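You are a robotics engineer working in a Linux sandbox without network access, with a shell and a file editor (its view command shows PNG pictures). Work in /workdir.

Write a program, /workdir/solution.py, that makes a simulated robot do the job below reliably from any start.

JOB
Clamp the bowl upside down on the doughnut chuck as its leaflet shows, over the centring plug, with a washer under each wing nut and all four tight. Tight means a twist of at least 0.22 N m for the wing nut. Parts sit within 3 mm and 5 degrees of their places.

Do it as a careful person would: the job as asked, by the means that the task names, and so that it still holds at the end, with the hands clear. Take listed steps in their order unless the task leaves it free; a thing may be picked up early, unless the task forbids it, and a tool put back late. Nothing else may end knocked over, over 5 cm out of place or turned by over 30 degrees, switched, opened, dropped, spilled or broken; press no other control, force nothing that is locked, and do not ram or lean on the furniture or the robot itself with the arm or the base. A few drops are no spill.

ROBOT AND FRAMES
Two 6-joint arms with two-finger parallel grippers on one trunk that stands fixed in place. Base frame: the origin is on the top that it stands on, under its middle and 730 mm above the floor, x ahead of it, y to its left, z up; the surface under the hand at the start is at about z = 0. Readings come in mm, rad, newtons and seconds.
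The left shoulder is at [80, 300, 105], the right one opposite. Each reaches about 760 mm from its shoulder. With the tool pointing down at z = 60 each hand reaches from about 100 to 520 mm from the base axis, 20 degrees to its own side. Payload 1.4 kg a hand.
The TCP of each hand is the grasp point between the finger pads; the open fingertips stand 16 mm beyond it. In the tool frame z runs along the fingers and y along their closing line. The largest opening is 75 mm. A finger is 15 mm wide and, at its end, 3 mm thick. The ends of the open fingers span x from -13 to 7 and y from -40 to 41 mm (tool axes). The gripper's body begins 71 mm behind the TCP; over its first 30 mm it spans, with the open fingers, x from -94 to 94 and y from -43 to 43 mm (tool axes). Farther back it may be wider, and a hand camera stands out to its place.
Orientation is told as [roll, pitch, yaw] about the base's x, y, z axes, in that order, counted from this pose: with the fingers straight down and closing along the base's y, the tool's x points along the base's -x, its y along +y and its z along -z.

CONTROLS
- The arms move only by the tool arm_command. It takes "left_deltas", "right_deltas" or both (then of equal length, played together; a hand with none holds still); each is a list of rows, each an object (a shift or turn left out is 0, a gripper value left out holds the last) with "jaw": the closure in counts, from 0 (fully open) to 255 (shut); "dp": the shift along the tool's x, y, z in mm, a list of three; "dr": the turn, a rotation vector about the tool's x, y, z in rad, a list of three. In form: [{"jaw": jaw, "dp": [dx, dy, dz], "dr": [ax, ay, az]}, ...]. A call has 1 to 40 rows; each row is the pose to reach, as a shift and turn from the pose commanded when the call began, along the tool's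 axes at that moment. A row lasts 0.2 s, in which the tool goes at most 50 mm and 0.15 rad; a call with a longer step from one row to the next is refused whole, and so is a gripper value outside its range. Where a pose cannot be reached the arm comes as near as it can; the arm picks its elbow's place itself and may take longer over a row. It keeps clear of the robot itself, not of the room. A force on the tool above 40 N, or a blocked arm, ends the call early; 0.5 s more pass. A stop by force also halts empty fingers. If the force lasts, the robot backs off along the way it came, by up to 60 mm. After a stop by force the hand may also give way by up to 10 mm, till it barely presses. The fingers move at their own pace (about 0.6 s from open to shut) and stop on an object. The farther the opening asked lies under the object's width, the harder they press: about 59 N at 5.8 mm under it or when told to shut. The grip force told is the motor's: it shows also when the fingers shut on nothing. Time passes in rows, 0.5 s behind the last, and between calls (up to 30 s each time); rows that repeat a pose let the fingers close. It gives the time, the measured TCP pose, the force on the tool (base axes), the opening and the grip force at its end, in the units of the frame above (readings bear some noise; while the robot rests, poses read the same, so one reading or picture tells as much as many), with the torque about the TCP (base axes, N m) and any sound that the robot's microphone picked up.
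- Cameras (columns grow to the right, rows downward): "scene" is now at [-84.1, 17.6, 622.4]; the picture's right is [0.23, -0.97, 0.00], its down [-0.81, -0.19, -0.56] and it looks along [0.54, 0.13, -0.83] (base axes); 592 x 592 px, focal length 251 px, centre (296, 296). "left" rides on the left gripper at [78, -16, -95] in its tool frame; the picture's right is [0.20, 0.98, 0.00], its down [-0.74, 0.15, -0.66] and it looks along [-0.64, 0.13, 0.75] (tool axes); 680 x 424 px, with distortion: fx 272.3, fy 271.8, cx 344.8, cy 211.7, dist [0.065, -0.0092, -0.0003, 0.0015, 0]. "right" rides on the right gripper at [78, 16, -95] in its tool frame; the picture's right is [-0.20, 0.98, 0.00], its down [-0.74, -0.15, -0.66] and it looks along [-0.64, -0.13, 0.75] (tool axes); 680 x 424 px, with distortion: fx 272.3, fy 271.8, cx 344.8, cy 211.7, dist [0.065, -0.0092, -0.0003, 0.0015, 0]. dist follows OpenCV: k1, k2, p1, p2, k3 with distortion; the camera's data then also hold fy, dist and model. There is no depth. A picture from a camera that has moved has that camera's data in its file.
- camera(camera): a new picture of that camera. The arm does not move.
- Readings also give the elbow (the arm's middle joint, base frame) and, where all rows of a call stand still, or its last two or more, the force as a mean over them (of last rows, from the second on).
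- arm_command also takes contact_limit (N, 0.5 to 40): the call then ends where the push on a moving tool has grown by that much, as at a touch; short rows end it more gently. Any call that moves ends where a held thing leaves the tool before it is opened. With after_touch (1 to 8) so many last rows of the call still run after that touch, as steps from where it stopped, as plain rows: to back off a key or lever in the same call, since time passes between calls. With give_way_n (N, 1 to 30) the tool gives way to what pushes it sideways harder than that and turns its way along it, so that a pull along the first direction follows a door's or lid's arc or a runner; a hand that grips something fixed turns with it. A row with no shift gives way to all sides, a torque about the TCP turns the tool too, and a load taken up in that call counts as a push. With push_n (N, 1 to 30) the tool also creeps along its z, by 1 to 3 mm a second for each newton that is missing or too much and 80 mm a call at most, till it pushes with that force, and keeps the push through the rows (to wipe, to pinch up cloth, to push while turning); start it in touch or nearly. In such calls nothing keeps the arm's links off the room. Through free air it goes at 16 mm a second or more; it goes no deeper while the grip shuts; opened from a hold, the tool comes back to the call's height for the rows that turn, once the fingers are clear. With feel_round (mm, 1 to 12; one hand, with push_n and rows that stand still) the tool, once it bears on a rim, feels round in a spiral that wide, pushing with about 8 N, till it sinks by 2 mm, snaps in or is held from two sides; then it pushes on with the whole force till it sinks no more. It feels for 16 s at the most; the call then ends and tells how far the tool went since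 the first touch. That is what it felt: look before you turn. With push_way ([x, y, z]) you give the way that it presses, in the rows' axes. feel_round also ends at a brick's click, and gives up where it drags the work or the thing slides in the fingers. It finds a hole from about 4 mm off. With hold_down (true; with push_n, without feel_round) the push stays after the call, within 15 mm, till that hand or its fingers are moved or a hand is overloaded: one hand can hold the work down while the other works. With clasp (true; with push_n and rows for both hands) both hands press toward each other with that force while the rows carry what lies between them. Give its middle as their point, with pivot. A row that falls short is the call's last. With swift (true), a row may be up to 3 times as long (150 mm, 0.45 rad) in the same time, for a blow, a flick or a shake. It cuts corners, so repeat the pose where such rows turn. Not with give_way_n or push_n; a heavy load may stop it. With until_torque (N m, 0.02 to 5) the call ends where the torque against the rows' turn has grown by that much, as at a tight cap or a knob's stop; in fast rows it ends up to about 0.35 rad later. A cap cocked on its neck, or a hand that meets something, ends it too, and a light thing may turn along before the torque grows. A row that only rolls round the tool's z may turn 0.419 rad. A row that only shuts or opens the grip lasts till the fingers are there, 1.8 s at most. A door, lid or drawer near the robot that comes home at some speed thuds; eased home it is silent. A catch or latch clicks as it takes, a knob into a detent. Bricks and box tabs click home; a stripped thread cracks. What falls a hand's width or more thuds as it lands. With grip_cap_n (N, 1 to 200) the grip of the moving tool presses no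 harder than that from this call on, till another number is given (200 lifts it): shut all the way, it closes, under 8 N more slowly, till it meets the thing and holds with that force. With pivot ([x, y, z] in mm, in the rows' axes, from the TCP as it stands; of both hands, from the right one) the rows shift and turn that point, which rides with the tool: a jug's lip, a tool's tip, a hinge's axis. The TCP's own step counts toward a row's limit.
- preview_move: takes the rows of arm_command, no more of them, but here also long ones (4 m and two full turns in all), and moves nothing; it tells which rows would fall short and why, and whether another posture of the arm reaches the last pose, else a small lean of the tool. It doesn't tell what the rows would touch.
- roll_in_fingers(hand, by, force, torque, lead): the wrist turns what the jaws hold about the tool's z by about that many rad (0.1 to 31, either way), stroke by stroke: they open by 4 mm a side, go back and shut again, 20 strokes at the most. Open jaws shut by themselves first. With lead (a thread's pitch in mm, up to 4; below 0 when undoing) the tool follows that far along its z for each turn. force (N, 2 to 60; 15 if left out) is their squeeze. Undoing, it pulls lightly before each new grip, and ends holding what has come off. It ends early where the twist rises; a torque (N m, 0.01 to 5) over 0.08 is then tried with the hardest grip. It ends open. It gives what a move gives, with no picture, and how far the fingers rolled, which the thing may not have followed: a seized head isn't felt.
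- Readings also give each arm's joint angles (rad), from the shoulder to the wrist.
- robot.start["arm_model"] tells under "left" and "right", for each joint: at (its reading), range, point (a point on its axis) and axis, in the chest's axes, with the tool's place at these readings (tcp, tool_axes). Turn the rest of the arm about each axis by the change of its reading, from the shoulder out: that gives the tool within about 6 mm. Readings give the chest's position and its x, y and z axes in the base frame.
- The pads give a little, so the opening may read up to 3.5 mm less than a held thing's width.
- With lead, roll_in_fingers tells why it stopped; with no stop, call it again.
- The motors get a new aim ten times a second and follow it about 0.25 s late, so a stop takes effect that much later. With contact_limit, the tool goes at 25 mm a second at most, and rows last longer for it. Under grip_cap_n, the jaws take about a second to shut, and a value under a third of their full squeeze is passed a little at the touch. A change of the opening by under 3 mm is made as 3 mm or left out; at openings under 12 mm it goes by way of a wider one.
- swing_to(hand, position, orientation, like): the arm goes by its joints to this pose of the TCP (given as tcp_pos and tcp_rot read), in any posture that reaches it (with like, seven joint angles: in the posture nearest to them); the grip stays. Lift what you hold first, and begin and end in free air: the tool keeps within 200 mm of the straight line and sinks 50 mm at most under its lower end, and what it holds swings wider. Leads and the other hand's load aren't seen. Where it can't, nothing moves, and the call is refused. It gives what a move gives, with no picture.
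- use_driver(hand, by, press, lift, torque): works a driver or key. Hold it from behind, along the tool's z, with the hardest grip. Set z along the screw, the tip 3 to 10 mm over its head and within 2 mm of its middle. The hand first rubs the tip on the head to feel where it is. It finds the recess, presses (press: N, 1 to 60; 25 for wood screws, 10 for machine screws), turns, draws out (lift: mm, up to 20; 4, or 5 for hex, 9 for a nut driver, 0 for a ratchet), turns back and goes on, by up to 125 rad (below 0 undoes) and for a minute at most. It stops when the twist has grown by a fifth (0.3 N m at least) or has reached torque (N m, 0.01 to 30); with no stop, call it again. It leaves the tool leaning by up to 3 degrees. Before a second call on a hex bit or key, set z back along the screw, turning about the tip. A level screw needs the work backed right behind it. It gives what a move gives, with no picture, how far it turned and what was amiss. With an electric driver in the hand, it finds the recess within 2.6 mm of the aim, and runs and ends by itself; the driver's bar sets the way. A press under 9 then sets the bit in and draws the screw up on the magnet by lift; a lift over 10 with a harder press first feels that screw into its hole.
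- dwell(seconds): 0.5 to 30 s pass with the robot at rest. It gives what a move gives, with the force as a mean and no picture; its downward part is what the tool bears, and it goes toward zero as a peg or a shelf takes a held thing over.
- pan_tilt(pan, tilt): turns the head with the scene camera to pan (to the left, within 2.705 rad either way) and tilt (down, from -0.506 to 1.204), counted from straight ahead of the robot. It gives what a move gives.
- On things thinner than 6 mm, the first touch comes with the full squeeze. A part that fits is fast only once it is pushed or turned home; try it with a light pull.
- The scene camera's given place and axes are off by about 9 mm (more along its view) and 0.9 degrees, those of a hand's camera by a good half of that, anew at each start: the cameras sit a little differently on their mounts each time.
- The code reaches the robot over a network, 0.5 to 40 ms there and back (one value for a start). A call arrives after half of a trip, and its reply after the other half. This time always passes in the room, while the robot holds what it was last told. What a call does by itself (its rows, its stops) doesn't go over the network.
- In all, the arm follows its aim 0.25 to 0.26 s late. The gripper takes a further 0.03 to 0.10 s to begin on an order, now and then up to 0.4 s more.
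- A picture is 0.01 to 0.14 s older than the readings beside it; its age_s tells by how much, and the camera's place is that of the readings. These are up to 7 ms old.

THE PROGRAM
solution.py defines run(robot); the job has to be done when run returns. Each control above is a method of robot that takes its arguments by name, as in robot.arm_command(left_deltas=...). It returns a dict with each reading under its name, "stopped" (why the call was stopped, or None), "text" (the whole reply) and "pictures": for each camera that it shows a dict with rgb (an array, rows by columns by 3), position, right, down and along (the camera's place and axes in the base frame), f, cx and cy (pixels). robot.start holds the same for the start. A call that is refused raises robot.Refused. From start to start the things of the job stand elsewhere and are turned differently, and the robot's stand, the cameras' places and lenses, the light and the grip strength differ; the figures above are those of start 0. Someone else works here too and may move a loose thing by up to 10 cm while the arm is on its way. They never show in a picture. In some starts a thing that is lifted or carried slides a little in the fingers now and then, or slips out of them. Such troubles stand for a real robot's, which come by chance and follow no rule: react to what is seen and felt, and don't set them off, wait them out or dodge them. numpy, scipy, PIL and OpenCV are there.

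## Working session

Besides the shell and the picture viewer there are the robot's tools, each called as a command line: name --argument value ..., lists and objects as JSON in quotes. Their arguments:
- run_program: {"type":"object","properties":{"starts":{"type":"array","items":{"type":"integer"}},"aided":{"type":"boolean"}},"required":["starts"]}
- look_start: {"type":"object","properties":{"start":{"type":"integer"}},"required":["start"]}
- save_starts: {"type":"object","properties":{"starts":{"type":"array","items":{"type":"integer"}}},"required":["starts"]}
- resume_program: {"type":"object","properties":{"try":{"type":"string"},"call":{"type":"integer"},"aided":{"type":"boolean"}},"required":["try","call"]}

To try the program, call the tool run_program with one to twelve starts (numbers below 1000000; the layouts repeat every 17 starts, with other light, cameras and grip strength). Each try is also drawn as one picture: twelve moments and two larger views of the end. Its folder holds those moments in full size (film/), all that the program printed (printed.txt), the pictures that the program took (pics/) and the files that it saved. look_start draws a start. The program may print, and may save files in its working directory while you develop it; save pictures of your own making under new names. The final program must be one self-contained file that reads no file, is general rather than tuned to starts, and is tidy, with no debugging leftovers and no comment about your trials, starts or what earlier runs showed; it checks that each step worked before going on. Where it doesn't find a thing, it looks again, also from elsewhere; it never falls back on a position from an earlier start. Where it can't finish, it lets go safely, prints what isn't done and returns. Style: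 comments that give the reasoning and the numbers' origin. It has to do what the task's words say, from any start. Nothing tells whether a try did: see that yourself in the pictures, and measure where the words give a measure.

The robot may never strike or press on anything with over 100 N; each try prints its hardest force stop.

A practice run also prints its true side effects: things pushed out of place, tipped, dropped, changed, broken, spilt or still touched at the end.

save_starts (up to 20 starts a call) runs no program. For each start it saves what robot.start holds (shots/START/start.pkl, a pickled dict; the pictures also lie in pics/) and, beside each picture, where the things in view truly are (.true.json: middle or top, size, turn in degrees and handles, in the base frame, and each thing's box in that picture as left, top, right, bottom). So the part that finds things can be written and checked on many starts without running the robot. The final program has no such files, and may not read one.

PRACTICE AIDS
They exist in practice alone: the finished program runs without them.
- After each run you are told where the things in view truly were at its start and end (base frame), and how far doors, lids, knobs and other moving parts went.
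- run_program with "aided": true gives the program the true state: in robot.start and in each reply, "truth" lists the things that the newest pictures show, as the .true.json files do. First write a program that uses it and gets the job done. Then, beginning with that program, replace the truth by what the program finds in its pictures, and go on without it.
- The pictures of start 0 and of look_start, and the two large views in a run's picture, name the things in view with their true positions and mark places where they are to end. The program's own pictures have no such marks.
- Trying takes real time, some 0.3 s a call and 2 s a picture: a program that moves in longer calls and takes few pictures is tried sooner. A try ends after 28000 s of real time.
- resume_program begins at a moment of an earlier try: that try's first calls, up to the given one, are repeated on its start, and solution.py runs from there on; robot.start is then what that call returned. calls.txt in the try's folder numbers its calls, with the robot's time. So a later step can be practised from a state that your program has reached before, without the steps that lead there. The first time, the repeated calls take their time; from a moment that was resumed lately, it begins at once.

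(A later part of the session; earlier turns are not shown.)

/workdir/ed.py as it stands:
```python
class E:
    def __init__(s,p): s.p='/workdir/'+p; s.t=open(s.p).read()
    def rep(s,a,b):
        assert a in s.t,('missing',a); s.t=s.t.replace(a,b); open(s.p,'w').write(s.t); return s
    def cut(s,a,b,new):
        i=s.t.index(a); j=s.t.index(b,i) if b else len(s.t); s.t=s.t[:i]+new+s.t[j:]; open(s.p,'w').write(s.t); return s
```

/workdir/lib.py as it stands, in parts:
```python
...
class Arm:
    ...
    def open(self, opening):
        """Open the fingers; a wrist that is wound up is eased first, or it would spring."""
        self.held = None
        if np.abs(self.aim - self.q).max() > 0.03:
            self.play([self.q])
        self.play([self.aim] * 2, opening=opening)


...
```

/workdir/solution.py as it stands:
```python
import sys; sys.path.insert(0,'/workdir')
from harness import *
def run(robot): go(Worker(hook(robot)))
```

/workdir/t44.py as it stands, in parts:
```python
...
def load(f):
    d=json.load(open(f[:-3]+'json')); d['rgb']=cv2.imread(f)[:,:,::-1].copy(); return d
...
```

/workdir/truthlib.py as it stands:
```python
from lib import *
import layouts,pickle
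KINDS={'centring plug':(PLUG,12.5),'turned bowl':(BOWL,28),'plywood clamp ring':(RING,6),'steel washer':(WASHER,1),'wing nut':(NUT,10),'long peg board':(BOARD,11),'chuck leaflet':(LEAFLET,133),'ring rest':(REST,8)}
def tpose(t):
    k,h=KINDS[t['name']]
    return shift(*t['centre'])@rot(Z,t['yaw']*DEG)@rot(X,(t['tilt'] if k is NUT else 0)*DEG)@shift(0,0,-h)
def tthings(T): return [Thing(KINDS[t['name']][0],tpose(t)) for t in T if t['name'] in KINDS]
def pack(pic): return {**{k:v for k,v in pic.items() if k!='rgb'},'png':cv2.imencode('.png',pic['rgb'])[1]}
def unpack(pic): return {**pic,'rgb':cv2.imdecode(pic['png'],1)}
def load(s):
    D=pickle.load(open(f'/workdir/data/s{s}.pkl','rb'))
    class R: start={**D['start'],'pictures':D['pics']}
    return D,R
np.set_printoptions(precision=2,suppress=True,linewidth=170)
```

```bash
cd /workdir && grep -n "mean\|median" src/*.py | cut -c1-190; cat harness.py | head -120; cat dev_full.py; cat t41.py
```

```text
src/a_base.py:14:from scipy.ndimage import median_filter, uniform_filter
src/b_shapes.py:18:    bottom, top = [0.999 * end.mean(0) + 0.001 * end for end in sections[[0, -1]]]
src/g_sight.py:24:        # Most of a picture is plain, so the median slope is its grain; an edge has to stand out from that.
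src/g_sight.py:25:        self.grain = max(1.0, 2.5 * float(np.sqrt(np.median(xx + yy))))
src/g_sight.py:80:        return np.array(maps) - cv2.blur(np.mean(maps, axis=0), (15, 15))
src/g_sight.py:120:            density = min(1.0, np.median(np.linalg.norm(pixels[:, None] - pixels, axis=2)) / 90)
src/g_sight.py:140:            slide = moves.mean(0)
src/g_sight.py:173:        dark = (1 - light / (median_filter(light, 21, mode="wrap") + 1)) * self.in_sight(points, blockers)
src/g_sight.py:174:        dark = np.sort(uniform_filter(dark, 5, mode="wrap").reshape(4, 90), axis=0)[-2:].mean(axis=0)
src/i_look.py:65:            colours.append(np.median(shot.view.lab[rows, columns], axis=0))
src/j_survey.py:134:        near = self.lost_at.get(kind, np.median(known, axis=0))
"""Development wrapper: counts calls, checkpoints state, draws fits, compares with the truth."""
import types,sys,os,time,pickle,io,traceback; sys.path.insert(0,'/workdir')
import lib; from vis import *
cv2.setNumThreads(1)
NAMED={k:v for k,v in vars(lib).items() if isinstance(v,Kind)}
class Rec:
    def __init__(s,robot,n=0): s._r=robot;s.start=robot.start;s.n=n;s.last=robot.start;s.Refused=robot.Refused;s.truth=[];s.pic=None;s.t=0
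    def __getattr__(s,name):
        if name.startswith('_'): raise AttributeError
        def f(**k):
            if s.n>LIMIT: raise SystemError('too many calls')
            r=getattr(s._r,name)(**k);s.n+=1;s.t=r.get('time_s',s.t)
            if 'left_tcp_pos' in r: s.last=r
            if name=='camera': s.pic=r['pictures'][k['camera']];s.truth=r.get('truth',[])
            x=[l for l in r['text'].split('\n') if l and not l.startswith(('left_','right_','chest','head','time_s','stops so')) and 'joints allow' not in l]
            if name!='camera' and x: log('  >',x,r.get('left_joint angles'),r.get('right_joint angles'))
            return r
        return f
RB=None; QUIET=False; LIMIT=1500
def log(*a):
    with open('log.txt','a') as f: print(RB.n if RB else '',*a,file=f)
def say(*a): log(*a); print(RB.n,*a)
class Pk(pickle.Pickler):
    def persistent_id(s,o):
        if isinstance(o,Rec): return 'robot'
        if isinstance(o,Kind): return next(k for k,v in NAMED.items() if v is o)
        if o is FLAT: return 'FLAT'
def save(job,path):
    with open(path,'wb') as f: Pk(f).dump(job)
def restore(path,robot=None):
    class U(pickle.Unpickler):
        def persistent_load(s,i): return robot if i=='robot' else getattr(lib,i)
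    return U(open(path,'rb')).load()
def centre(t): return apply(t.pose,[[0,0,next((h for k,h in KINDS.values() if k is t.kind),0)]])[0]
def versus(t,truth):
    c=[u for u in truth if KINDS.get(u['name'],(0,))[0] is t.kind]
    if not c: return None
    u=min(c,key=lambda u:np.linalg.norm(centre(t)-u['centre'])); return centre(t)-u['centre'],u
def wrapm(cls,name,before=None,after=None):
    f=getattr(cls,name)
    def g(s,*a,**k):
        if before: before(s,*a,**k)
        r=f(s,*a,**k)
        if after: after(s,r,*a,**k)
        return r
    setattr(cls,name,g)
def hook(robot,n=0):
    global RB; RB=Rec(robot,n); os.makedirs('st',exist_ok=True)
    def shot_before(s,arm=None): s._state=None
    def looked(s,shot,arm=None):
        im=bgr(RB.pic,2)
        for t in s.things:
            if t in shot.fits: draw(im,shot.view,t.kind,shot.fits[t].pose,s.blockers(shot,t),sc=2,n=300)
            elif t.misses: draw(im,shot.view,t.kind,inv(s.camera(shot))@t.pose,s.blockers(shot,t),(0,0,255),sc=2,n=100)
        cv2.imwrite(f'st/{RB.n:04d}.jpg',im[::-1,::-1] if arm else im,[1,80])
        log('look',shot.eye.name,*[f'{t.kind.name[:5]} {f.merit:.2f}' for t,f in shot.fits.items()],'| miss',*[t.kind.name[:5] for t in s.things if t.misses])
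    wrapm(Survey,'look',after=looked)
    def preshoot(s,arm=None): pickle.dump(None,io.BytesIO()); save(s,'st/tmp.pkl')
    def shotdone(s,shot,arm=None): os.rename('st/tmp.pkl',f'st/{RB.n:04d}.pkl'); pickle.dump((pack(RB.pic),RB.truth),open(f'st/{RB.n:04d}.pic','wb'))
    wrapm(Lookout,'shoot',preshoot,shotdone)
    wrapm(Survey,'adopt',after=lambda s,t,shot,kind,fit:log('adopt',kind.name,f'{fit.merit:.2f}',centre(t)))
    wrapm(Survey,'lose',before=lambda s,t:say('lose',t.kind.name,centre(t)))
    wrapm(Survey,'find',before=lambda s,k:log('find',k.name))
    wrapm(Survey,'search_further',before=lambda s,k:log('search',k.name))
    wrapm(Survey,'look_closely',before=lambda s,k,p,*a:log('close look',k.name,place(p)))
    def P(T): return f'{place(T)} lean {180-tilt_of(T)/DEG:.0f}'
    def planned(s,leg,things,g): say('plan push',leg.arm.side,leg.thing.kind.name,P(leg.thing.pose@leg.start),P(leg.thing.pose@leg.end),leg.move) if isinstance(leg,Push) else log('plan',leg.arm.side,leg.thing.kind.name,P(leg.thing.pose@leg.take@leg.grasp),'w',leg.width,'->',None if leg.put is None else (P(leg.put@leg.grasp),f'tilt {tilt_of(leg.put)/DEG:.0f}'))
    wrapm(Planner,'plan',after=planned)
    wrapm(Hands,'push',after=lambda s,r,leg:say('pushed',[centre(t)-centre(leg.thing) for t in s.all_of(leg.thing.kind)[-1:]]))
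    wrapm(Arm,'shut',after=lambda a,r,f:log('shut',r,a.squeeze,P(a.pose)))
    wrapm(Arm,'settle',before=lambda a,*x,**k:setattr(a,'_n',RB.n),after=lambda a,r,*x,**k:log(f'settle {r:.2f} in {RB.n-a._n}'))
    def inhand(s,shot,arm):
        d=gap(arm._h,arm.hold); u=types.SimpleNamespace(kind=arm.held,pose=arm.pose@arm.hold); v=versus(u,RB.truth)
        log('in hand',d[:3],d[3:]/DEG,'vs truth',v and v[0]); path=f'st/{RB.n:04d}.jpg'; im=np.ascontiguousarray(cv2.imread(path)[::-1,::-1])
        draw(im,shot.view,arm.held,inv(shot.eye.on_tool(arm.errors))@arm.hold,shot.robot[:1],(255,255,0),2,300); cv2.imwrite(path,im[::-1,::-1],[1,80])
    wrapm(Hands,'look_in_hand',before=lambda s,a:setattr(a,'_h',a.hold.copy()),after=inhand)
    wrapm(Job,'lower',after=lambda s,r,a,t,h:log(f'lower to {h} stays {s.height(a,t)-h:.1f}',a.exerted(place(a.hold))))
    wrapm(Job,'rub',after=lambda s,r,a,t,w:log('rub',w,place(inv(t)@a.pose@a.hold)-TOUCH[a.held]*UP))
    def seated(s,r,kind,at=0):
        t=s.things[-1]; v=versus(t,RB.truth); say('seated',kind.name,place(inv(s.chuck.pose)@t.pose),f'tilt {tilt_of(t.pose)/DEG:.1f}',v and (v[0],v[1]['tilt']))
    wrapm(Job,'seat',after=seated)
    def driven(s,r,at,angle):
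        n=s.nut_on(at); v=n and versus(n,RB.truth); (log if QUIET else say)('drive',STUDS.index(at),f'{angle/DEG:.0f} -> {r[0]/DEG:.0f}',r[1],n and f'z {n.pose[2,3]:.1f} yaw {heading(n.pose[:3,0])/DEG:.0f} seen {len(n.sights)}',v and (v[1]['centre'][2],v[1]['yaw']))
    wrapm(Clamping,'drive',after=driven)
    def spun(s,r,n,at,halves):
        v=versus(n,RB.truth); a=next(a for a in s.arms.values() if not parked(a)); (log if QUIET else say)('spin',STUDS.index(at),halves,r,a.side,f'lean {180-tilt_of(a.pose)/DEG:.0f} z {n._z:.1f} -> {n.guess[2,3]:.1f} {n.pose[2,3]:.1f} yaw {heading(n.guess[:3,0])/DEG:.0f} {heading(n.pose[:3,0])/DEG:.0f} seen {len(n.sights)}',v and (v[1]['centre'][2],v[1]['yaw']))
    wrapm(Clamping,'spin',before=lambda s,n,*a:setattr(n,'_z',n.pose[2,3]),after=spun)
    def shoved(s,r,n,at): v=versus(n,RB.truth); say('shove',STUDS.index(at),f'{r[0]/DEG:.0f}',r[1],f'yaw {n._h:.0f} -> {heading(n.pose[:3,0])/DEG:.0f} seen {len(n.sights)}',v and (v[1]['centre'][2],v[1]['yaw']))
    wrapm(Clamping,'shove',before=lambda s,n,at:(setattr(n,'_h',heading(n.pose[:3,0])/DEG),mark(s,'shove')),after=shoved)
    def followed(a,r,*x,**k):
        if sys._getframe(2).f_code.co_name=='shove': log('  push',np.round(k.get('force',0),1),'read',a.force,'exerted',a.exerted((0,0,TIP)).round(1),'tip',apply(a.pose,[(0,0,TIP)])[0].round(1),P(a.pose))
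    wrapm(Arm,'follow',after=followed)
    wrapm(Clamping,'turn',after=lambda s,r,a,p,angle,**k:log(f'  turn {angle/DEG:.0f} twist {a.twist:.2f} {-a.exerted(place(a.hold))[3]:.2f} z {place(a.pose@a.hold)[2]:.1f}',P(a.pose)))
    wrapm(Clamping,'stroke',after=lambda s,r,a,p,angle:log(f'stroke {a.side} {angle/DEG:.0f} -> {r[1]/DEG:.0f} z {r[0][2,3]:.1f} twist {a.twist:.2f} {-a.exerted(place(a.hold))[3]:.2f} w {a.width}'))
    wrapm(Clamping,'reach_nut',after=lambda s,r,*a:log('reach',r[0].side,'turn',r[2],'lean',LEANS[r[3]]))
    return RB
class Replay:
    """Stands in for the robot at a stored shot."""
    def __init__(s,run,n): s.pic,s.truth=pickle.load(open(f'/workdir/runs/{run}/st/{n:04d}.pic','rb')); s.pic=unpack(s.pic)
    def camera(s,camera): return {'pictures':{camera:s.pic}}
def at_shot(run,n):
    r=Replay(run,n); j=restore(f'/workdir/runs/{run}/st/{n:04d}.pkl',r); out=[a for a in j.arms.values() if not parked(a)]
    return j,(out[0] if out and r.pic['rgb'].shape[0]!=592 else None),r
def mark(j,tag=''): save(j,f'st/mark{RB.n}.pkl'); say('MARK',tag,f'robot {RB.t:.0f}s')
def go(j,first=0,last=99):
    """Runs the job's steps with a mark after each."""
    for k,(name,*step) in list(enumerate(j.steps()))[first:last]:
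        t=time.process_time()
        try: j.persist(*step)
        except Exception: say('FAILED',k,name,traceback.format_exc()[-500:]); save(j,'st/fail.pkl'); return False
        save(j,f'st/mark{RB.n}.pkl'); log('MARK next',k+1,'after',name,f'robot {RB.t:.0f}s cpu {time.process_time()-t:.0f}s')
    say(f'FINISHED robot {RB.t:.0f}s cpu {time.process_time():.0f}s'); return True
def resume(robot,run,n):
    rb=hook(robot,n); j=restore(f'/workdir/runs/{run}/st/mark{n}.pkl',rb); l,r=j.arms.values(); l.other,r.other=r,l; return j
_init=Setback.__init__
def _si(s,*a): _init(s,*a); RB and say('SETBACK',str(a[0])[:90])
Setback.__init__=_si
PLAYS=[]
def _pb(a,postures,*x,**k): a._b=(a.q.copy(),a.aim.copy())
def _pa(a,r,postures,*x,**k):
import sys; sys.path.insert(0,'/workdir')
from harness import *
import harness; harness.QUIET=True
def run(robot): go(Worker(hook(robot)))
from t17 import *
def one(s):
    L=world(s); L.__class__=Worker; out=[]; t0=time.time(); C=L.chuck.pose
    for kind,S in [(PLUG,(0,0,0)),(BOWL,(0,0,0)),(RING,(0,0,0))]+[(WASHER,S) for S in STUDS]+[(NUT,S) for S in STUDS]:
        c=L.goal_costs(kind,S); G=L.goal(kind,S); txt=f'[{free_strides(c).max()*15+15}]' if kind is NUT else ''
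        try:
            for _ in range(5):
                leg=L.plan([t for t in L.all_of(kind) if not t.done],c.min(1)); L.things.remove(leg.thing)
                if isinstance(leg,Push):
                    T=leg.thing.pose@leg.start; txt+=f'drag{leg.arm.side[0]}{180-tilt_of(T)/DEG:.0f}roll{np.arctan2(T[2,1],-T[2,0])/DEG:.0f}z{T[2,3]:.0f}{leg.move[:2].round()},'
                    L.enter(kind,shift(*leg.move)@leg.thing.pose,np.ones(6)); continue
                T=leg.thing.pose@leg.take@leg.grasp; a=L.number(leg.arm)
                if leg.put is None:
                    at=G.poses[np.argmin(L.goal_costs(kind,S,leg.grasp[None])[a,:,0])]
                    txt+=f'{leg.arm.side[0].upper()}{180-tilt_of(T)/DEG:.0f}>{180-tilt_of(at@leg.grasp)/DEG:.0f}'; break
                P=leg.put; txt+=f'{leg.arm.side[0]}{180-tilt_of(T)/DEG:.0f}>{180-tilt_of(P@leg.grasp)/DEG:.0f}'+(f't{tilt_of(P)/DEG:.0f}' if kind is NUT else '')+','
                if kind is NUT and tilt_of(P)<.6: P=shift(*place(P)[:2])@rot(Z,heading(P[:3,0]))
                L.enter(kind,P,np.ones(6))
        except Setback: txt+='FAIL'; [L.things.remove(t) for t in [t for t in L.all_of(kind) if not t.done][:1]]
        L.enter(kind,C@shift(S[0],S[1],HOME.get(kind,94)),np.ones(6)).done=True; out.append(txt)
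    print(s%17,f'{time.time()-t0:.0f}s',*out[:3],'|',*out[3:7],'|',*out[7:],flush=True)
if __name__=='__main__': Pool(2).map(one,[int(a) for a in sys.argv[1:]] or range(17,34),1)
```

```bash
cd /workdir && sed -n 95,150p src/g_sight.py; export OMP_NUM_THREADS=1 OPENBLAS_NUM_THREADS=1; python3 build.py; time timeout 560 python3 t41.py 2>&1 | cut -c1-260
```

```text
        lines = pixels[:, None] + steps[:, None] * normals[:, None]
        profile = sum(cv2.remap(self.lab, (lines + t * normals[:, None, ::-1] * [1, -1]).astype(np.float32), None,
                                cv2.INTER_CUBIC, borderMode=cv2.BORDER_REPLICATE) for t in (-1.2, 0, 1.2))
        slope = np.linalg.norm(profile[:, 2:] - profile[:, :-2], axis=2)
        before, here, after, steps = slope[:, :-2], slope[:, 1:-1], slope[:, 2:], steps[2:-2]
        merit = ((here > before) & (here >= after)) * np.sqrt(here) * np.exp(-(steps / reach) ** 2)
        best = np.arange(len(pixels)), merit.argmax(1)
        offsets = steps[best[1]] + np.clip(0.25 * (after - before)[best] / np.maximum((2 * here - before - after)[best], 1e-6), -0.5, 0.5)
        tensor = cv2.remap(self.tensor, (pixels + offsets[:, None] * normals)[:, None].astype(np.float32), None,
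                           cv2.INTER_LINEAR, borderMode=cv2.BORDER_REPLICATE)[:, 0]
        doubled = 2 * heading(normals)
        return offsets, (merit[best] > 0) * self.agreement(tensor, np.cos(doubled), np.sin(doubled))

    def refine(self, kind, pose, guess, spread, blockers):
        """Draw a pose on to the edges near it. The guess, with its covariance, holds what they leave open."""
        prior = np.linalg.inv(spread)
        for reach in (5, 4, 3, 3, 2, 2, 2):
            points, pixels, normals, weights, shown = self.trace(kind.shape, pose, blockers, 200)
            if len(points) < 12:
                return None
            offsets, clear = self.edges(pixels, normals, reach)
            J = (normals[:, None] @ self.motion(points, place(pose)))[:, 0]
            if not kind.turns:
                J[:, 3:] -= np.outer(J[:, 3:] @ pose[:3, Z], pose[:3, Z])
            # Edges are good to about half a pixel, but points closer than 3 pixels repeat each other.
            density = min(1.0, np.median(np.linalg.norm(pixels[:, None] - pixels, axis=2)) / 90)
            step = np.zeros(6)
            for _ in range(4):
                w = density * weights * clear / 0.5 ** 2 / (1 + ((offsets - J @ step) / (0.3 * reach)) ** 2)
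                step = np.linalg.solve(J.T * w @ J + prior, J.T * w @ offsets + prior @ gap(pose, guess))
            pose, offsets = moved(pose, step), offsets - J @ step
        support = np.average(clear * np.exp(-0.5 * offsets ** 2), weights=weights)
        slope, miss = np.split(np.linalg.qr(np.c_[J, offsets] * np.sqrt(w)[:, None], mode="r")[:6], [6], axis=1)
        return Fit(pose, support, shown, slope, miss[:, 0])

    def locate(self, kind, guesses, spread, blockers, rng, tries=4):
        """The best fit near one of the guesses, or None if too little of the thing can be in sight."""
        root, options = np.linalg.cholesky(spread), []
        for guess in guesses:
            corners = apply(guess, kind.shape.corners[::len(kind.shape.corners) // 30 + 1])
            corners = corners[self.shows(corners, border=-40)]
            if not len(corners):
                continue
            # Sliding the outline covers 16 pixels either way. What else is open takes random poses.
            moves = self.motion(corners, place(guess))
            slide = moves.mean(0)
            sizes = np.linalg.svd((moves @ root).reshape(-1, 6), compute_uv=False) / np.sqrt(len(corners))
            count = int(min(300, np.maximum(sizes / [5, 5, 0.8, 0.8, 0.8, 0.8][:len(sizes)], 1).prod()))
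            across = slide @ spread @ slide.T + np.eye(2)
            reach = np.minimum(3.5 * np.sqrt(np.diag(across)), 16).astype(int)
            for step in np.vstack([np.zeros(6), rng.normal(0, 1.2, (count - 1, 6)) @ root.T]):
                _, pixels, normals, weights, shown = self.trace(kind.shape, moved(guess, step), blockers, 90)
                if shown > 0.18 and len(pixels) > 10:
                    _, score, _, at = cv2.minMaxLoc(self.match(pixels, normals, weights, reach))
                    step = step + spread @ slide.T @ np.linalg.solve(across, at - reach)
                    options.append((score * min(1, 0.5 + shown), moved(guess, step), guess))
1 16s R2>2 R10>10 R35>40 | R5>5 R17>17 R33>33 R40>40 | [195]l45>35t16,R2>2 [195]r45>35t16,R2>2 [195]l6>5t96,l45>35t16,R2>2 [195]r3>3t96,l45>35t16,R2>2
0 28s FAIL FAIL L39>46 | L32>33 L46>46 R50>63 L50>57 | [120]l36>35t24,L40>40 [120]r7>5t96,R35>61 [30]r5>5t96,R27>69 [30]l22>21t96,L35>61
2 17s R2>2 R10>10 L19>20 | R5>5 R12>12 R32>32 L25>25 | [195]l34>46t16,R2>2 [195]l37>35t24,R2>2 [195]l5>5t96,r45>35t16,R2>2 [195]l14>12t96,l45>35t16,R2>2
3 14s R10>10 R18>17 L19>25 | R17>17 L12>13 R28>28 R40>40 | [150]L33>33 [195]l38>35t24,R2>2 [195]l37>35t24,R2>2 [165]l5>13t96,l34>46t16,R10>10
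4 14s R10>10 R18>18 R10>10 | R5>5 R3>3 R2>3 R5>5 | [195]l45>35t16,R2>2 [195]r45>35t16,R2>2 [195]l24>46t24,R2>2 [165]r25>26t96,r45>35t16,R10>10
5 17s R10>10 R18>18 R2>3 | R5>5 R10>10 R5>5 R20>20 | [195]l37>35t24,R2>2 [30]r34>46t16,R10>10 [195]l34>45t16,R2>2 [195]l9>12t96,l45>35t16,R2>2
6 18s R10>10 R10>10 L19>25 | L13>12 R32>32 R46>46 L25>25 | [195]l38>35t24,R2>2 [195]l25>46t24,R2>2 [180]l6>5t96,l34>46t16,R10>10 [150]l6>13t96,l34>46t16,R17>17
7 15s R10>10 R10>10 L19>25 | R20>20 L17>18 L32>33 R46>46 | [150]l45>35t16,R17>17 [195]l38>35t24,R2>2 [195]l36>35t24,R2>2 [195]l11>11t96,l34>46t16,R2>2
9 17s R10>10 R10>10 L16>25 | R10>10 L12>13 R20>20 R32>32 | [150]r42>35t16,R17>17 [195]l27>45t24,R2>2 [195]l21>21t96,r45>35t16,R5>5 [195]r3>3t96,r45>35t16,R2>3
8 33s R10>10 R18>18 L24>25 | L20>20 L12>12 L28>27 R46>46 | [150]l37>35t24,R17>18 [195]l27>45t24,R2>3 [195]l3>3t96,l34>46t16,R2>3 [150]dragl30roll84z16[ 51. -51.],l33>46t16,R10>10
10 17s R10>10 R10>10 L19>25 | R20>20 L12>13 L32>33 R40>40 | [150]l44>35t16,R17>17 [195]l32>46t16,R2>2 [195]l5>5t96,l34>46t16,R2>2 [195]l3>3t96,l34>46t16,R2>2
11 17s R2>3 R10>10 R49>56 | R2>2 R2>3 R5>5 R5>5 | [195]l44>35t16,R2>2 [195]l45>35t16,R2>2 [195]r5>5t96,r45>35t16,R2>2 [195]r6>5t96,r45>35t16,R2>2
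12 17s R10>10 R10>10 L25>25 | L32>33 L18>18 L32>33 R40>40 | [150]r44>35t16,R17>17 [195]l27>45t24,R2>2 [195]l5>5t96,l34>46t16,R2>2 [165]l8>21t96,l34>46t16,R10>10
13 14s R18>18 R63>63 R10>10 | R12>13 R5>5 R13>12 R20>20 | [135]l45>35t16,R25>25 [195]r45>35t16,R2>2 [135]l38>35t24,R25>25 [105]r37>35t24,R33>32
14 15s R3>3 R10>10 R2>3 | R5>5 R3>3 R5>5 R17>18 | [195]l37>35t24,R2>2 [195]l37>35t24,R2>2 [195]l25>46t24,R2>2 [195]r5>5t96,l45>35t16,R2>2
15 24s r32>33,L51>51 FAIL L41>46 | L50>57 L27>28 R46>46 R51>63 | [30]L33>63 [120]l44>35t16,L40>40 [120]r36>35t24,L46>46 [30]l6>5t96,R27>69
16 18s R3>3 R10>10 R5>5 | R3>3 R2>3 R2>3 R3>2 | [195]l37>35t24,R2>2 [195]r37>35t24,R2>2 [195]r19>19t96,r45>35t16,R2>2 [195]r13>12t96,r45>35t16,R2>2
real	2m39.152s
user	5m10.932s
sys	0m0.841s
```

```bash
cd /workdir && sed -n 50,75p src/i_look.py; sed -n 125,145p src/j_survey.py; grep -rl "Mean of empty" runs/*/printed.txt | tail -3
```

```text
        return shot.eye.pose(self.calibration.errors[shot.eye.name])

    def blockers(self, shot, but=None):
        back = inv(self.camera(shot))
        return shot.robot + [(thing.kind.shape, back @ thing.pose) for thing in self.things if thing is not but]

    def tinted(self, shot, kind, T):
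        """Does the surface differ from the bench around it as this kind's does?"""
        a, b, c = apply(T, kind.shape.triangles[kind.shape.facing(place(inv(T)))]).swapaxes(0, 1)
        area = np.linalg.norm(np.cross(b - a, c - a), axis=1)
        inside = self.rng.choice((a + b + c) / 3, 60, p=area / area.sum())
        around = apply(T, 1.35 * kind.shape.radius * rot(Z, np.arange(40))[:, :3, X])
        colours = []
        for points in (inside, around):
            columns, rows = shot.view.project(points[shot.view.shows(points)]).astype(int).T
            colours.append(np.median(shot.view.lab[rows, columns], axis=0))
        return (colours[0] - colours[1]) @ kind.tint[0] > kind.tint[1]

    def scan(self, shot, kind, floor=0.0, count=6):
        """Likely poses of a kind on a level surface, from matching its plan with the picture as seen from above."""
        camera, view = self.camera(shot), shot.view
        scale = 1.2 * (camera[Z, 3] - floor) / view.focal[0]
        x, y = np.meshgrid(*[np.arange(-230, 231) * scale + at for at in place(camera)[:2] + 130 * scale * camera[:2, Z]])
        height = floor + {CHUCK: CHUCK_TOP, BOWL: 5}.get(kind, kind.rests[0][Z, 3] + kind.shape.middle[Z] * (kind is not NUT))
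        points = apply(inv(camera), np.dstack([x, y, np.full(x.shape, height)]))
        above = View(cv2.remap(view.lab, view.project(points).astype(np.float32), None, cv2.INTER_LINEAR), (1, 1), (0, 0))
            if shot:
                tried.append(unit(thing.middle - place(self.camera(shot))))
        if not thing.sights:
            self.lose(thing)
        return thing in self.things

    def search_further(self, kind):
        """Look at the part of the bench that is likeliest to hold the kind and has been searched least."""
        known = np.array([thing.middle for thing in self.things])
        near = self.lost_at.get(kind, np.median(known, axis=0))
        reach = np.min([np.linalg.norm(SPOTS - place(T), axis=1) for T in SHOULDER.values()], axis=0)
        likely = np.exp(-np.linalg.norm(SPOTS - near, axis=1) / 250) * (reach < 780) * (distance_to(self.obstacles(top=False), SPOTS) > 0)
        apart = np.linalg.norm(SPOTS[:, None] - SPOTS, axis=2)
        best = np.argmax(np.exp(-(apart / 110) ** 2) @ (likely * np.exp(-self.seen)))
        shot = self.look_at(SPOTS[best], (260, 330))
        self.seen += np.exp(-(apart[best] / 80) ** 2)
        return shot

    def note_searched(self, shot):
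        points = apply(inv(self.camera(shot)), SPOTS)
        shown = shot.view.in_sight(points, self.blockers(shot), border=20)
runs/061_start39/printed.txt
```

```bash
cd /workdir && python3 - <<'E'
from ed import E
E('src/i_look.py').rep("""            colours.append(np.median(shot.view.lab[rows, columns], axis=0))
""","""            if not len(rows):
                return False
            colours.append(np.median(shot.view.lab[rows, columns], axis=0))
""")
E
python3 build.py final && python3 -c "import solution" && wc solution.py
```

```text
  2390  16462 128134 solution.py
```

run_program --starts '[35,38]'

```text
start 35: the program ran to its end; ended at 1458 s after 833 calls; force stops 0; side effects: none; picture: runs/062_start35/film.png
truly, at the start (base frame, mm): centring plug middle [123.0, -471.0, 13.0], turned 173.0 degrees; turned bowl middle [340.0, -511.0, 28.0], turned -156.0 degrees; plywood clamp ring middle [500.0, 144.0, 21.0], turned -91.0 degrees; steel washer middle [272.0, 286.0, 19.0], turned -115.0 degrees; steel washer middle [248.0, 236.0, 19.0], turned -115.0 degrees; steel washer middle [224.0, 185.0, 19.0], turned -115.0 degrees; steel washer middle [200.0, 134.0, 19.0], turned -115.0 degrees; wing nut middle [121.0, 121.0, 6.0], turned -104.0 degrees; wing nut middle [262.0, -11.0, 6.0], turned -82.0 degrees; wing nut middle [498.0, -33.0, 6.0], turned -71.0 degrees; wing nut middle [382.0, -132.0, 6.0], turned 132.0 degrees; ring rest middle [493.0, 198.0, 8.0], turned -96.0 degrees; long peg board middle [257.0, 200.0, 11.0], turned -115.0 degrees; chuck leaflet middle [584.0, -410.0, 133.0], turned -90.0 degrees
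truly, at the end (base frame, mm): turned bowl middle [305.0, -286.0, 76.0], turned -110.0 degrees; plywood clamp ring middle [305.0, -286.0, 86.0], turned -90.0 degrees; steel washer middle [362.0, -341.0, 93.0], turned -150.0 degrees; steel washer middle [249.0, -341.0, 93.0], turned 134.0 degrees; steel washer middle [249.0, -229.0, 93.0], turned -165.0 degrees; wing nut middle [248.0, -342.0, 104.0], turned -84.0 degrees; wing nut middle [362.0, -228.0, 104.0], turned -104.0 degrees; wing nut middle [248.0, -228.0, 104.0], turned -155.0 degrees; wing nut middle [362.0, -342.0, 105.0], turned 8.0 degrees; long peg board middle [258.0, 199.0, 11.0], turned -115.0 degrees
The bowl is clamped and all four wing nuts are tight.

start 38: the program ran to its end; ended at 1686 s after 953 calls; force stops 0; side effects: none; picture: runs/062_start38/film.png
truly, at the start (base frame, mm): centring plug middle [139.0, -487.0, 13.0], turned -173.0 degrees; turned bowl middle [163.0, -638.0, 28.0], turned 101.0 degrees; plywood clamp ring middle [479.0, -163.0, 6.0], turned -104.0 degrees; steel washer middle [106.0, 153.0, 19.0], turned -76.0 degrees; steel washer middle [120.0, 99.0, 19.0], turned -76.0 degrees; steel washer middle [133.0, 44.0, 19.0], turned -76.0 degrees; steel washer middle [147.0, -10.0, 19.0], turned -76.0 degrees; wing nut middle [263.0, 216.0, 6.0], turned 73.0 degrees; wing nut middle [214.0, -82.0, 6.0], turned -79.0 degrees; wing nut middle [195.0, -232.0, 6.0], turned 178.0 degrees; wing nut middle [298.0, -273.0, 6.0], turned -90.0 degrees; ring rest middle [405.0, 100.0, 8.0], turned -90.0 degrees; chuck leaflet middle [495.0, -531.0, 133.0], turned -102.0 degrees; long peg board middle [150.0, 77.0, 11.0], turned -76.0 degrees
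truly, at the end (base frame, mm): turned bowl middle [305.0, -385.0, 76.0], turned 162.0 degrees; plywood clamp ring middle [304.0, -385.0, 86.0], turned 180.0 degrees; steel washer middle [361.0, -329.0, 94.0], turned -165.0 degrees; wing nut middle [362.0, -442.0, 105.0], turned 91.0 degrees; wing nut middle [248.0, -328.0, 104.0], turned -155.0 degrees; wing nut middle [248.0, -442.0, 104.0], turned -176.0 degrees; wing nut middle [362.0, -328.0, 105.0], turned -97.0 degrees
The bowl is clamped and all four wing nuts are tight.
```

```bash
cd /workdir && cp solution.py solution_fallback1.py && ls runs | tail -3
```

```text
061_start45
062_start35
062_start38
```

View /workdir/runs/062_start35/film.png

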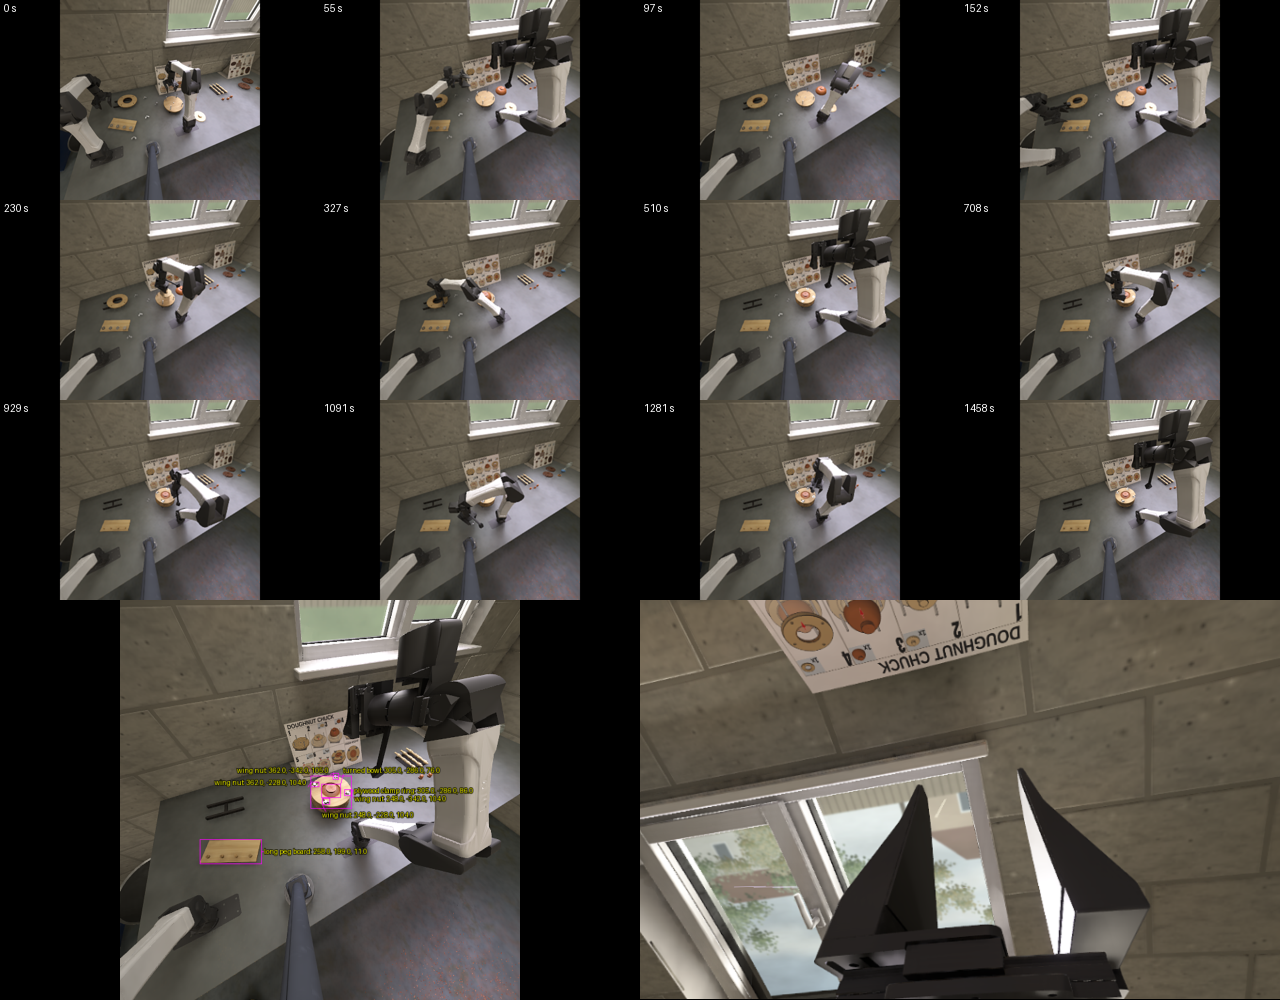

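```bash
cd /workdir; cat exp_drag.py | head -60; python3 - <<'E'
import pickle
s=pickle.load(open('shots/17/start.pkl','rb'))
for side in ('left','right'):
    m=s['arm_model'][side]
    print(side,[(j['at'],j['range'],j['axis']) for j in (m['joints'] if 'joints' in m else m)])
E
```

```text
import sys; sys.path.insert(0,'/workdir')
from harness import *
import harness
def way_to_drag(self, thing, move, count, back):
        def touching(turns, spots):
            corners = apply(turns, FINGERTIPS)
            return shift(*(spots - corners[np.arange(len(turns)), corners[..., Z].argmin(axis=1)]).T) @ turns
        yaw, lean, roll, aside = self.rng.uniform((-180, -30, -105, -20), (180, 86, 105, 20), (count, 4)).T * DEG
        turns = pointing(yaw, lean) @ rot(Z, roll)
        spots = place(thing.pose) + place(rot(Z, 195*DEG + aside) @ shift(back[0], 0, back[1]))
        starts = touching(turns, spots); arm=self.arms['right']
        c=self.costs(arm,starts,20,0,thing)+self.costs(arm,shift(*move)@starts,20,0,thing)
        return starts[np.argmin(c)]
def run(robot):
    j=resume(robot,'052_start17',35); rb=harness.RB; arm=j.arms['right']
    plug=j.enter(PLUG,shift(772,-102,0),PLUG.spread(4,1)); j.check(plug,2)
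    def truth():
        j.look(arm); return np.array(next(u for u in rb.truth if u['name']=='centring plug')['centre'],float)
    at=truth(); say(at,place(plug.pose)); tips=(0,0,TIP); move=np.array([-15.,-4,0])
    for h,r,press,lead in [(105,30,5,.45),(285,30,5,.45),(150,30,5,.45),(240,30,5,.45),(180,30,5,.45),(195,30,2.5,.45),(195,30,5,1.),(195,22,5,0),(195,45,5,.45)]:
      try:
        move=rot(Z,h*DEG)[:3,0]*12
        start=way_to_drag(j,plug,move,20000,(r,7.7)); end=shift(*move)@start
        j.approach(arm,start,20,0); arm.glide(shift(z=6)@start); arm.settle(shift(z=6)@start,tips,within=1.5,height=2,angle=.05,tries=4)
        def show(t): say(t,(apply(arm.pose,FINGERTIPS)[apply(arm.pose,FINGERTIPS)[:,2].argmin()]-at*[1,1,0]).round(1),rb.last['right_wrist_force'],(truth()-at).round())
        say(h,r,press,lead,f'lean {180-tilt_of(start)/DEG:.0f} roll {np.arctan2(start[2,1],-start[2,0])/DEG:.0f}')
        arm.follow(arm.posture(np.array([start]*5)),force=-np.outer(np.linspace(0,press,5),UP),point=tips); show('press')
        way=between(start,end,8); F=press*(np.outer(np.minimum(np.arange(1,9)/3,1),lead*unit(move))-UP)
        arm.follow(arm.posture(way),force=F,point=tips); show('drag')
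      except Setback: pass
      j.rise(arm,20); at=truth(); j.revise(plug,shift(at[0],at[1],0),PLUG.spread(1,1)); j.look(arm)Traceback (most recent call last):
  File "<stdin>", line 2, in <module>
FileNotFoundError: [Errno 2] No such file or directory: 'shots/17/start.pkl'
```

```bash
cd /workdir && cat t17.py t52.py | head -70; for s in 17 32; do python3 - <<E
import json,glob
seen={}
for f in sorted(glob.glob('/workdir/shots/$s/**/*.true.json',recursive=True)):
    d=json.load(open(f))
    for t in (d if isinstance(d,list) else d.get('things',d)):
        seen[(t['name'],tuple(t.get('centre',t.get('middle',[]))))]=(t.get('size'),t.get('yaw'))
for k,v in seen.items(): print($s,k,v)
E
done
```

```text
# offline planner test on all layouts
from harness import *
from multiprocessing import Pool
def world(s):
    D,R=load(s); L=Planner(R); o=pickle.load(open(f'data/cal{s}.pkl','rb'))
    for k in o['errors']: L.calibration.errors[k][:]=o['errors'][k]
    K={k.name:k for k in NAMED.values()}
    for n,p,t in o['things']: L.enter(K[n],p,np.ones(6)).sights=[1]
    return L
def runs(c):  # feasible strides from each start
    ok=np.isfinite(c); return np.cumprod([np.roll(ok,-k,axis=1) for k in range(13)],axis=0).sum(0)-1
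def one(s):
    L=world(s); C=L.all_of(CHUCK)[0].pose; out=[]; t0=time.time()
    jobs=[(PLUG,(0,0,0),48,68),(BOWL,(0,0,0),48,68),(RING,(0,0,0),86,34)]+[(WASHER,S,97,23) for S in STUDS]+[(NUT,S,104.5,18) for S in STUDS]
    for kind,S,z,rise in jobs:
        at=C@shift(S[0],S[1],z); c=L.table(kind,Stop(at@(ROUND if kind is NUT else alike(kind)),rise,0)); txt=''
        if kind is NUT:
            c[:,:,len(LEANS):]=np.inf; r=runs(c); c=np.where(r>=3,c+(12-r)*.5,np.inf); txt=f'[{r.max()*15}]'
        try:
            for _ in range(5):
                leg=L.plan([t for t in L.all_of(kind) if not t.done],c.min(1)); L.things.remove(leg.thing)
                T=leg.thing.pose@leg.take@leg.grasp; a=list(L.arms.values()).index(leg.arm)
                if leg.put is None:
                    txt+=f'{leg.arm.side[0].upper()}{180-tilt_of(T)/DEG:.0f}>{180-tilt_of(at@leg.grasp)/DEG:.0f}'; break
                P=leg.put; txt+=f'{leg.arm.side[0]}{180-tilt_of(T)/DEG:.0f}>{180-tilt_of(P@leg.grasp)/DEG:.0f}'+(f't{tilt_of(P)/DEG:.0f}' if kind is NUT else '')+','
                if kind is NUT and tilt_of(P)<.6: P=shift(*place(P)[:2])@rot(Z,heading(P[:3,0]))
                L.enter(kind,P,np.ones(6))
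        except Setback: txt+='FAIL'; [L.things.remove(t) for t in [t for t in L.all_of(kind) if not t.done][:1]]
        L.enter(kind,C@shift(S[0],S[1],{RING:80,WASHER:92}.get(kind,z)),np.ones(6)).done=True; out.append(txt)
    print(s%17,f'{time.time()-t0:.0f}s',*out[:3],'|',*out[3:7],'|',*out[7:],flush=True)
if __name__=='__main__': Pool(2).map(one,[int(a) for a in sys.argv[1:]] or range(17,34),1)
from t17 import *
def touching(turns, spots):
    corners = apply(turns, FINGERTIPS)
    return shift(*(spots - corners[np.arange(len(turns)), corners[..., Z].argmin(axis=1)]).T) @ turns
L=world(17); L.things=[t for t in L.things if t.kind is CHUCK]; arm=L.arms['right']; n=60000; rng=L.rng
for z in (0,8,20,40,56):
    yaw, lean, roll, r = rng.uniform((-45, 40, -118, 660), (45, 86, 118, 800), (n, 4)).T
    T=touching(pointing(yaw*DEG,lean*DEG)@rot(Z,roll*DEG),np.c_[60+r,np.full(n,-300),np.full(n,z)]); c=L.costs(arm,T,20,0); ok=np.isfinite(c)
    row=[]
    for lo in range(-120,120,30):
        m=np.flatnonzero(ok&(roll>lo)&(roll<lo+30)); k=m[np.argmax(r[m])]; row.append(f'{r[k]:.0f}(l{lean[k]:.0f} r{roll[k]:.0f} y{yaw[k]:.0f})')
    print(z,*row)
```

```bash
cd /workdir; ls shots | head -30; cat layouts.py | head -20; python3 - <<'E'
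import pickle,glob
f=sorted(glob.glob('shots/*/start.pkl'))[0]; s=pickle.load(open(f,'rb'))
for side in ('left','right'):
    m=s['arm_model'][side]
    print(side,str(m)[:1500])
E
```

```text
0
1
10
11
12
13
14
15
16
2
3
4
5
6
7
8
9
import json,glob,numpy as np,cv2
CH={0:(632,59),1:(303,-287),2:(281,-181),3:(355,-135),4:(306,-401),5:(198,-388),6:(340,-131),7:(360,-146),8:(364,-128),9:(348,-131),10:(370,-127),11:(297,-363),12:(336,-126),13:(477,-284),14:(300,-378),15:(610,48),16:(300,-382)}
def things(s):
    T=[]
    for f in sorted(glob.glob(f'/workdir/shots/{s}/pics/*.true.json')):
        for t in json.load(open(f))['things']:
            if not any(u['name']==t['name'] and u['centre']==t['centre'] for u in T): T.append(t)
    return T
if __name__=='__main__':
    ims=[];k=0.235
    for s in range(17):
        im=np.full((270,370,3),255,np.uint8);P=lambda x,y:(int(170-y*k),int(240-x*k))
        for b in (300,-300):
            cv2.circle(im,P(60,b),int(50*k),(0,0,0),-1);cv2.circle(im,P(60,b),int(410*k),(220,220,220),1);cv2.circle(im,P(60,b),int(640*k),(220,220,220),1)
        cv2.circle(im,P(0,0),int(50*k),(0,0,0),1);cv2.circle(im,P(*CH[s]),int(95*k),(0,0,255),2)
        for t in things(s):
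            x,y,z=t['centre'];n=t['name'];a=np.radians(t['yaw']);R=np.array([[np.cos(a),-np.sin(a)],[np.sin(a),np.cos(a)]])
            col={'centring plug':(0,180,180),'turned bowl':(0,100,255),'plywood clamp ring':(0,130,0),'steel washer':(255,0,0),'wing nut':(255,0,255)}.get(n,(120,120,120))
            if n in('centring plug','turned bowl','plywood clamp ring','steel washer'): cv2.circle(im,P(x,y),int(t['size'][0]/2*k),col,1)
            else:
left {'at': [0.00698, 0.44174, 0.0, 1.32104, 1.40674, 1.56277, 0.00803], 'range': [[-2.58309, 3.01942], [-1.53589, 2.05949], [0.0, 0.0], [0.03491, 3.05433], [-1.53589, 1.53589], [0.03491, 3.10669], [-2.05949, 2.05949]], 'point': [[60.0, 300.0, -40.9], [80.0, 299.8, 0.0], [80.0, 299.8, 0.0], [192.9, 299.0, 238.7], [444.8, 297.3, 250.8], [482.2, 297.0, 175.7], [441.8, 297.0, 141.5]], 'axis': [[0.0, 0.0, -1.0], [0.007, 1.0, 0.0], [0.0, 0.0, 0.0], [0.007, 1.0, 0.0], [0.007, 1.0, 0.0], [0.9996, -0.007, -0.028], [0.0281, 0.0078, 0.9996]], 'slides': [False, False, False, False, False, False, False], 'tcp': [394.1, 296.0, 11.8], 'tool_axes': [[-0.9996, -0.001, 0.0281], [-0.0012, 1.0, -0.0078], [-0.0281, -0.0078, -0.9996]]}
right {'at': [0.00768, 0.45763, 0.0, 1.27845, 1.43815, 1.56399, 0.00873], 'range': [[-2.58309, 3.01942], [-1.53589, 2.05949], [0.0, 0.0], [0.03491, 3.05433], [-1.53589, 1.53589], [0.03491, 3.10669], [-2.05949, 2.05949]], 'point': [[60.0, -300.0, -40.9], [80.0, -299.8, 0.0], [80.0, -299.8, 0.0], [196.6, -298.9, 236.9], [448.2, -297.0, 255.7], [485.2, -296.8, 180.5], [444.6, -296.8, 146.5]], 'axis': [[0.0, 0.0, 1.0], [-0.0076, 1.0, 0.0], [0.0, 0.0, 0.0], [-0.0076, 1.0, 0.0], [-0.0076, 1.0, 0.0], [-0.9994, -0.0076, 0.0328], [-0.0328, 0.0066, -0.9994]], 'slides': [False, False, False, False, False, False, False], 'tcp':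 [396.3, -295.9, 17.0], 'tool_axes': [[-0.9995, 0.0012, 0.0328], [0.0014, 1.0, 0.0065], [-0.0328, 0.0066, -0.9994]]}
```

```bash
cd /workdir && grep -n "spin" runs/061_start45/log.txt | head -3; cat sv.py; ls runs/061_start45/film | head -20; sed -n 1,12p vis.py | cut -c1-200
```

```text
224:341 spin 0 12 None right lean 17 z 101.1 -> 95.4 95.3 yaw 30 28 seen 1 (106.0, -152.0)
227:352 spin 0 3 None right lean 17 z 95.3 -> 94.3 94.4 yaw 30 38 seen 1 (105.0, -142.0)
230:359 spin 0 1 None right lean 17 z 94.4 -> 94.4 93.8 yaw 30 79 seen 1 (105.0, -156.0)
# sv.py run n1 n2 ... : montage of annotated shots
import sys; from vis import *
a=sys.argv[2:]; sc=float(a.pop(0)) if '.' in a[0] else .55
ims=[cv2.imread(f'runs/{sys.argv[1]}/st/{int(n):04d}.jpg') for n in a]
for im,n in zip(ims,a): cv2.putText(im,n,(10,40),0,1.3,(0,255,255),3)
tile(ims,2 if len(ims)<5 else 3,'view/c.png',sc)
00_0s.png
01_50s.png
02_126s.png
03_197s.png
04_304s.png
05_427s.png
06_657s.png
07_901s.png
08_1109s.png
09_1297s.png
10_1599s.png
11_1831s.png
from truthlib import *
def draw(im,view,kind,pose,blockers=(),col=(0,255,0),sc=1,n=500):
    _,px,_,w,_=view.trace(kind.shape,pose,blockers,n)
    for (u,v),k in zip(px,w): cv2.circle(im,(int((u+.5)*sc*16-8),int((v+.5)*sc*16-8)),18,col if k>.7 else (255,200,0) if k>.4 else (255,0,255),-1,cv2.LINE_AA,4)
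def bgr(pic,sc=1): return cv2.resize(np.ascontiguousarray(pic['rgb'][:,:,::-1]),None,fx=sc,fy=sc,interpolation=cv2.INTER_CUBIC)
def tile(ims,cols,path,sc=1):
    H=max(i.shape[0] for i in ims);W=max(i.shape[1] for i in ims)
    ims=[cv2.copyMakeBorder(i,0,H-i.shape[0],0,W-i.shape[1],0) for i in ims]
    while len(ims)%cols: ims.append(0*ims[0])
    out=np.vstack([np.hstack(ims[i:i+cols]) for i in range(0,len(ims),cols)])
    cv2.imwrite(path,cv2.resize(out,None,fx=sc,fy=sc,interpolation=cv2.INTER_AREA) if sc!=1 else out)
```

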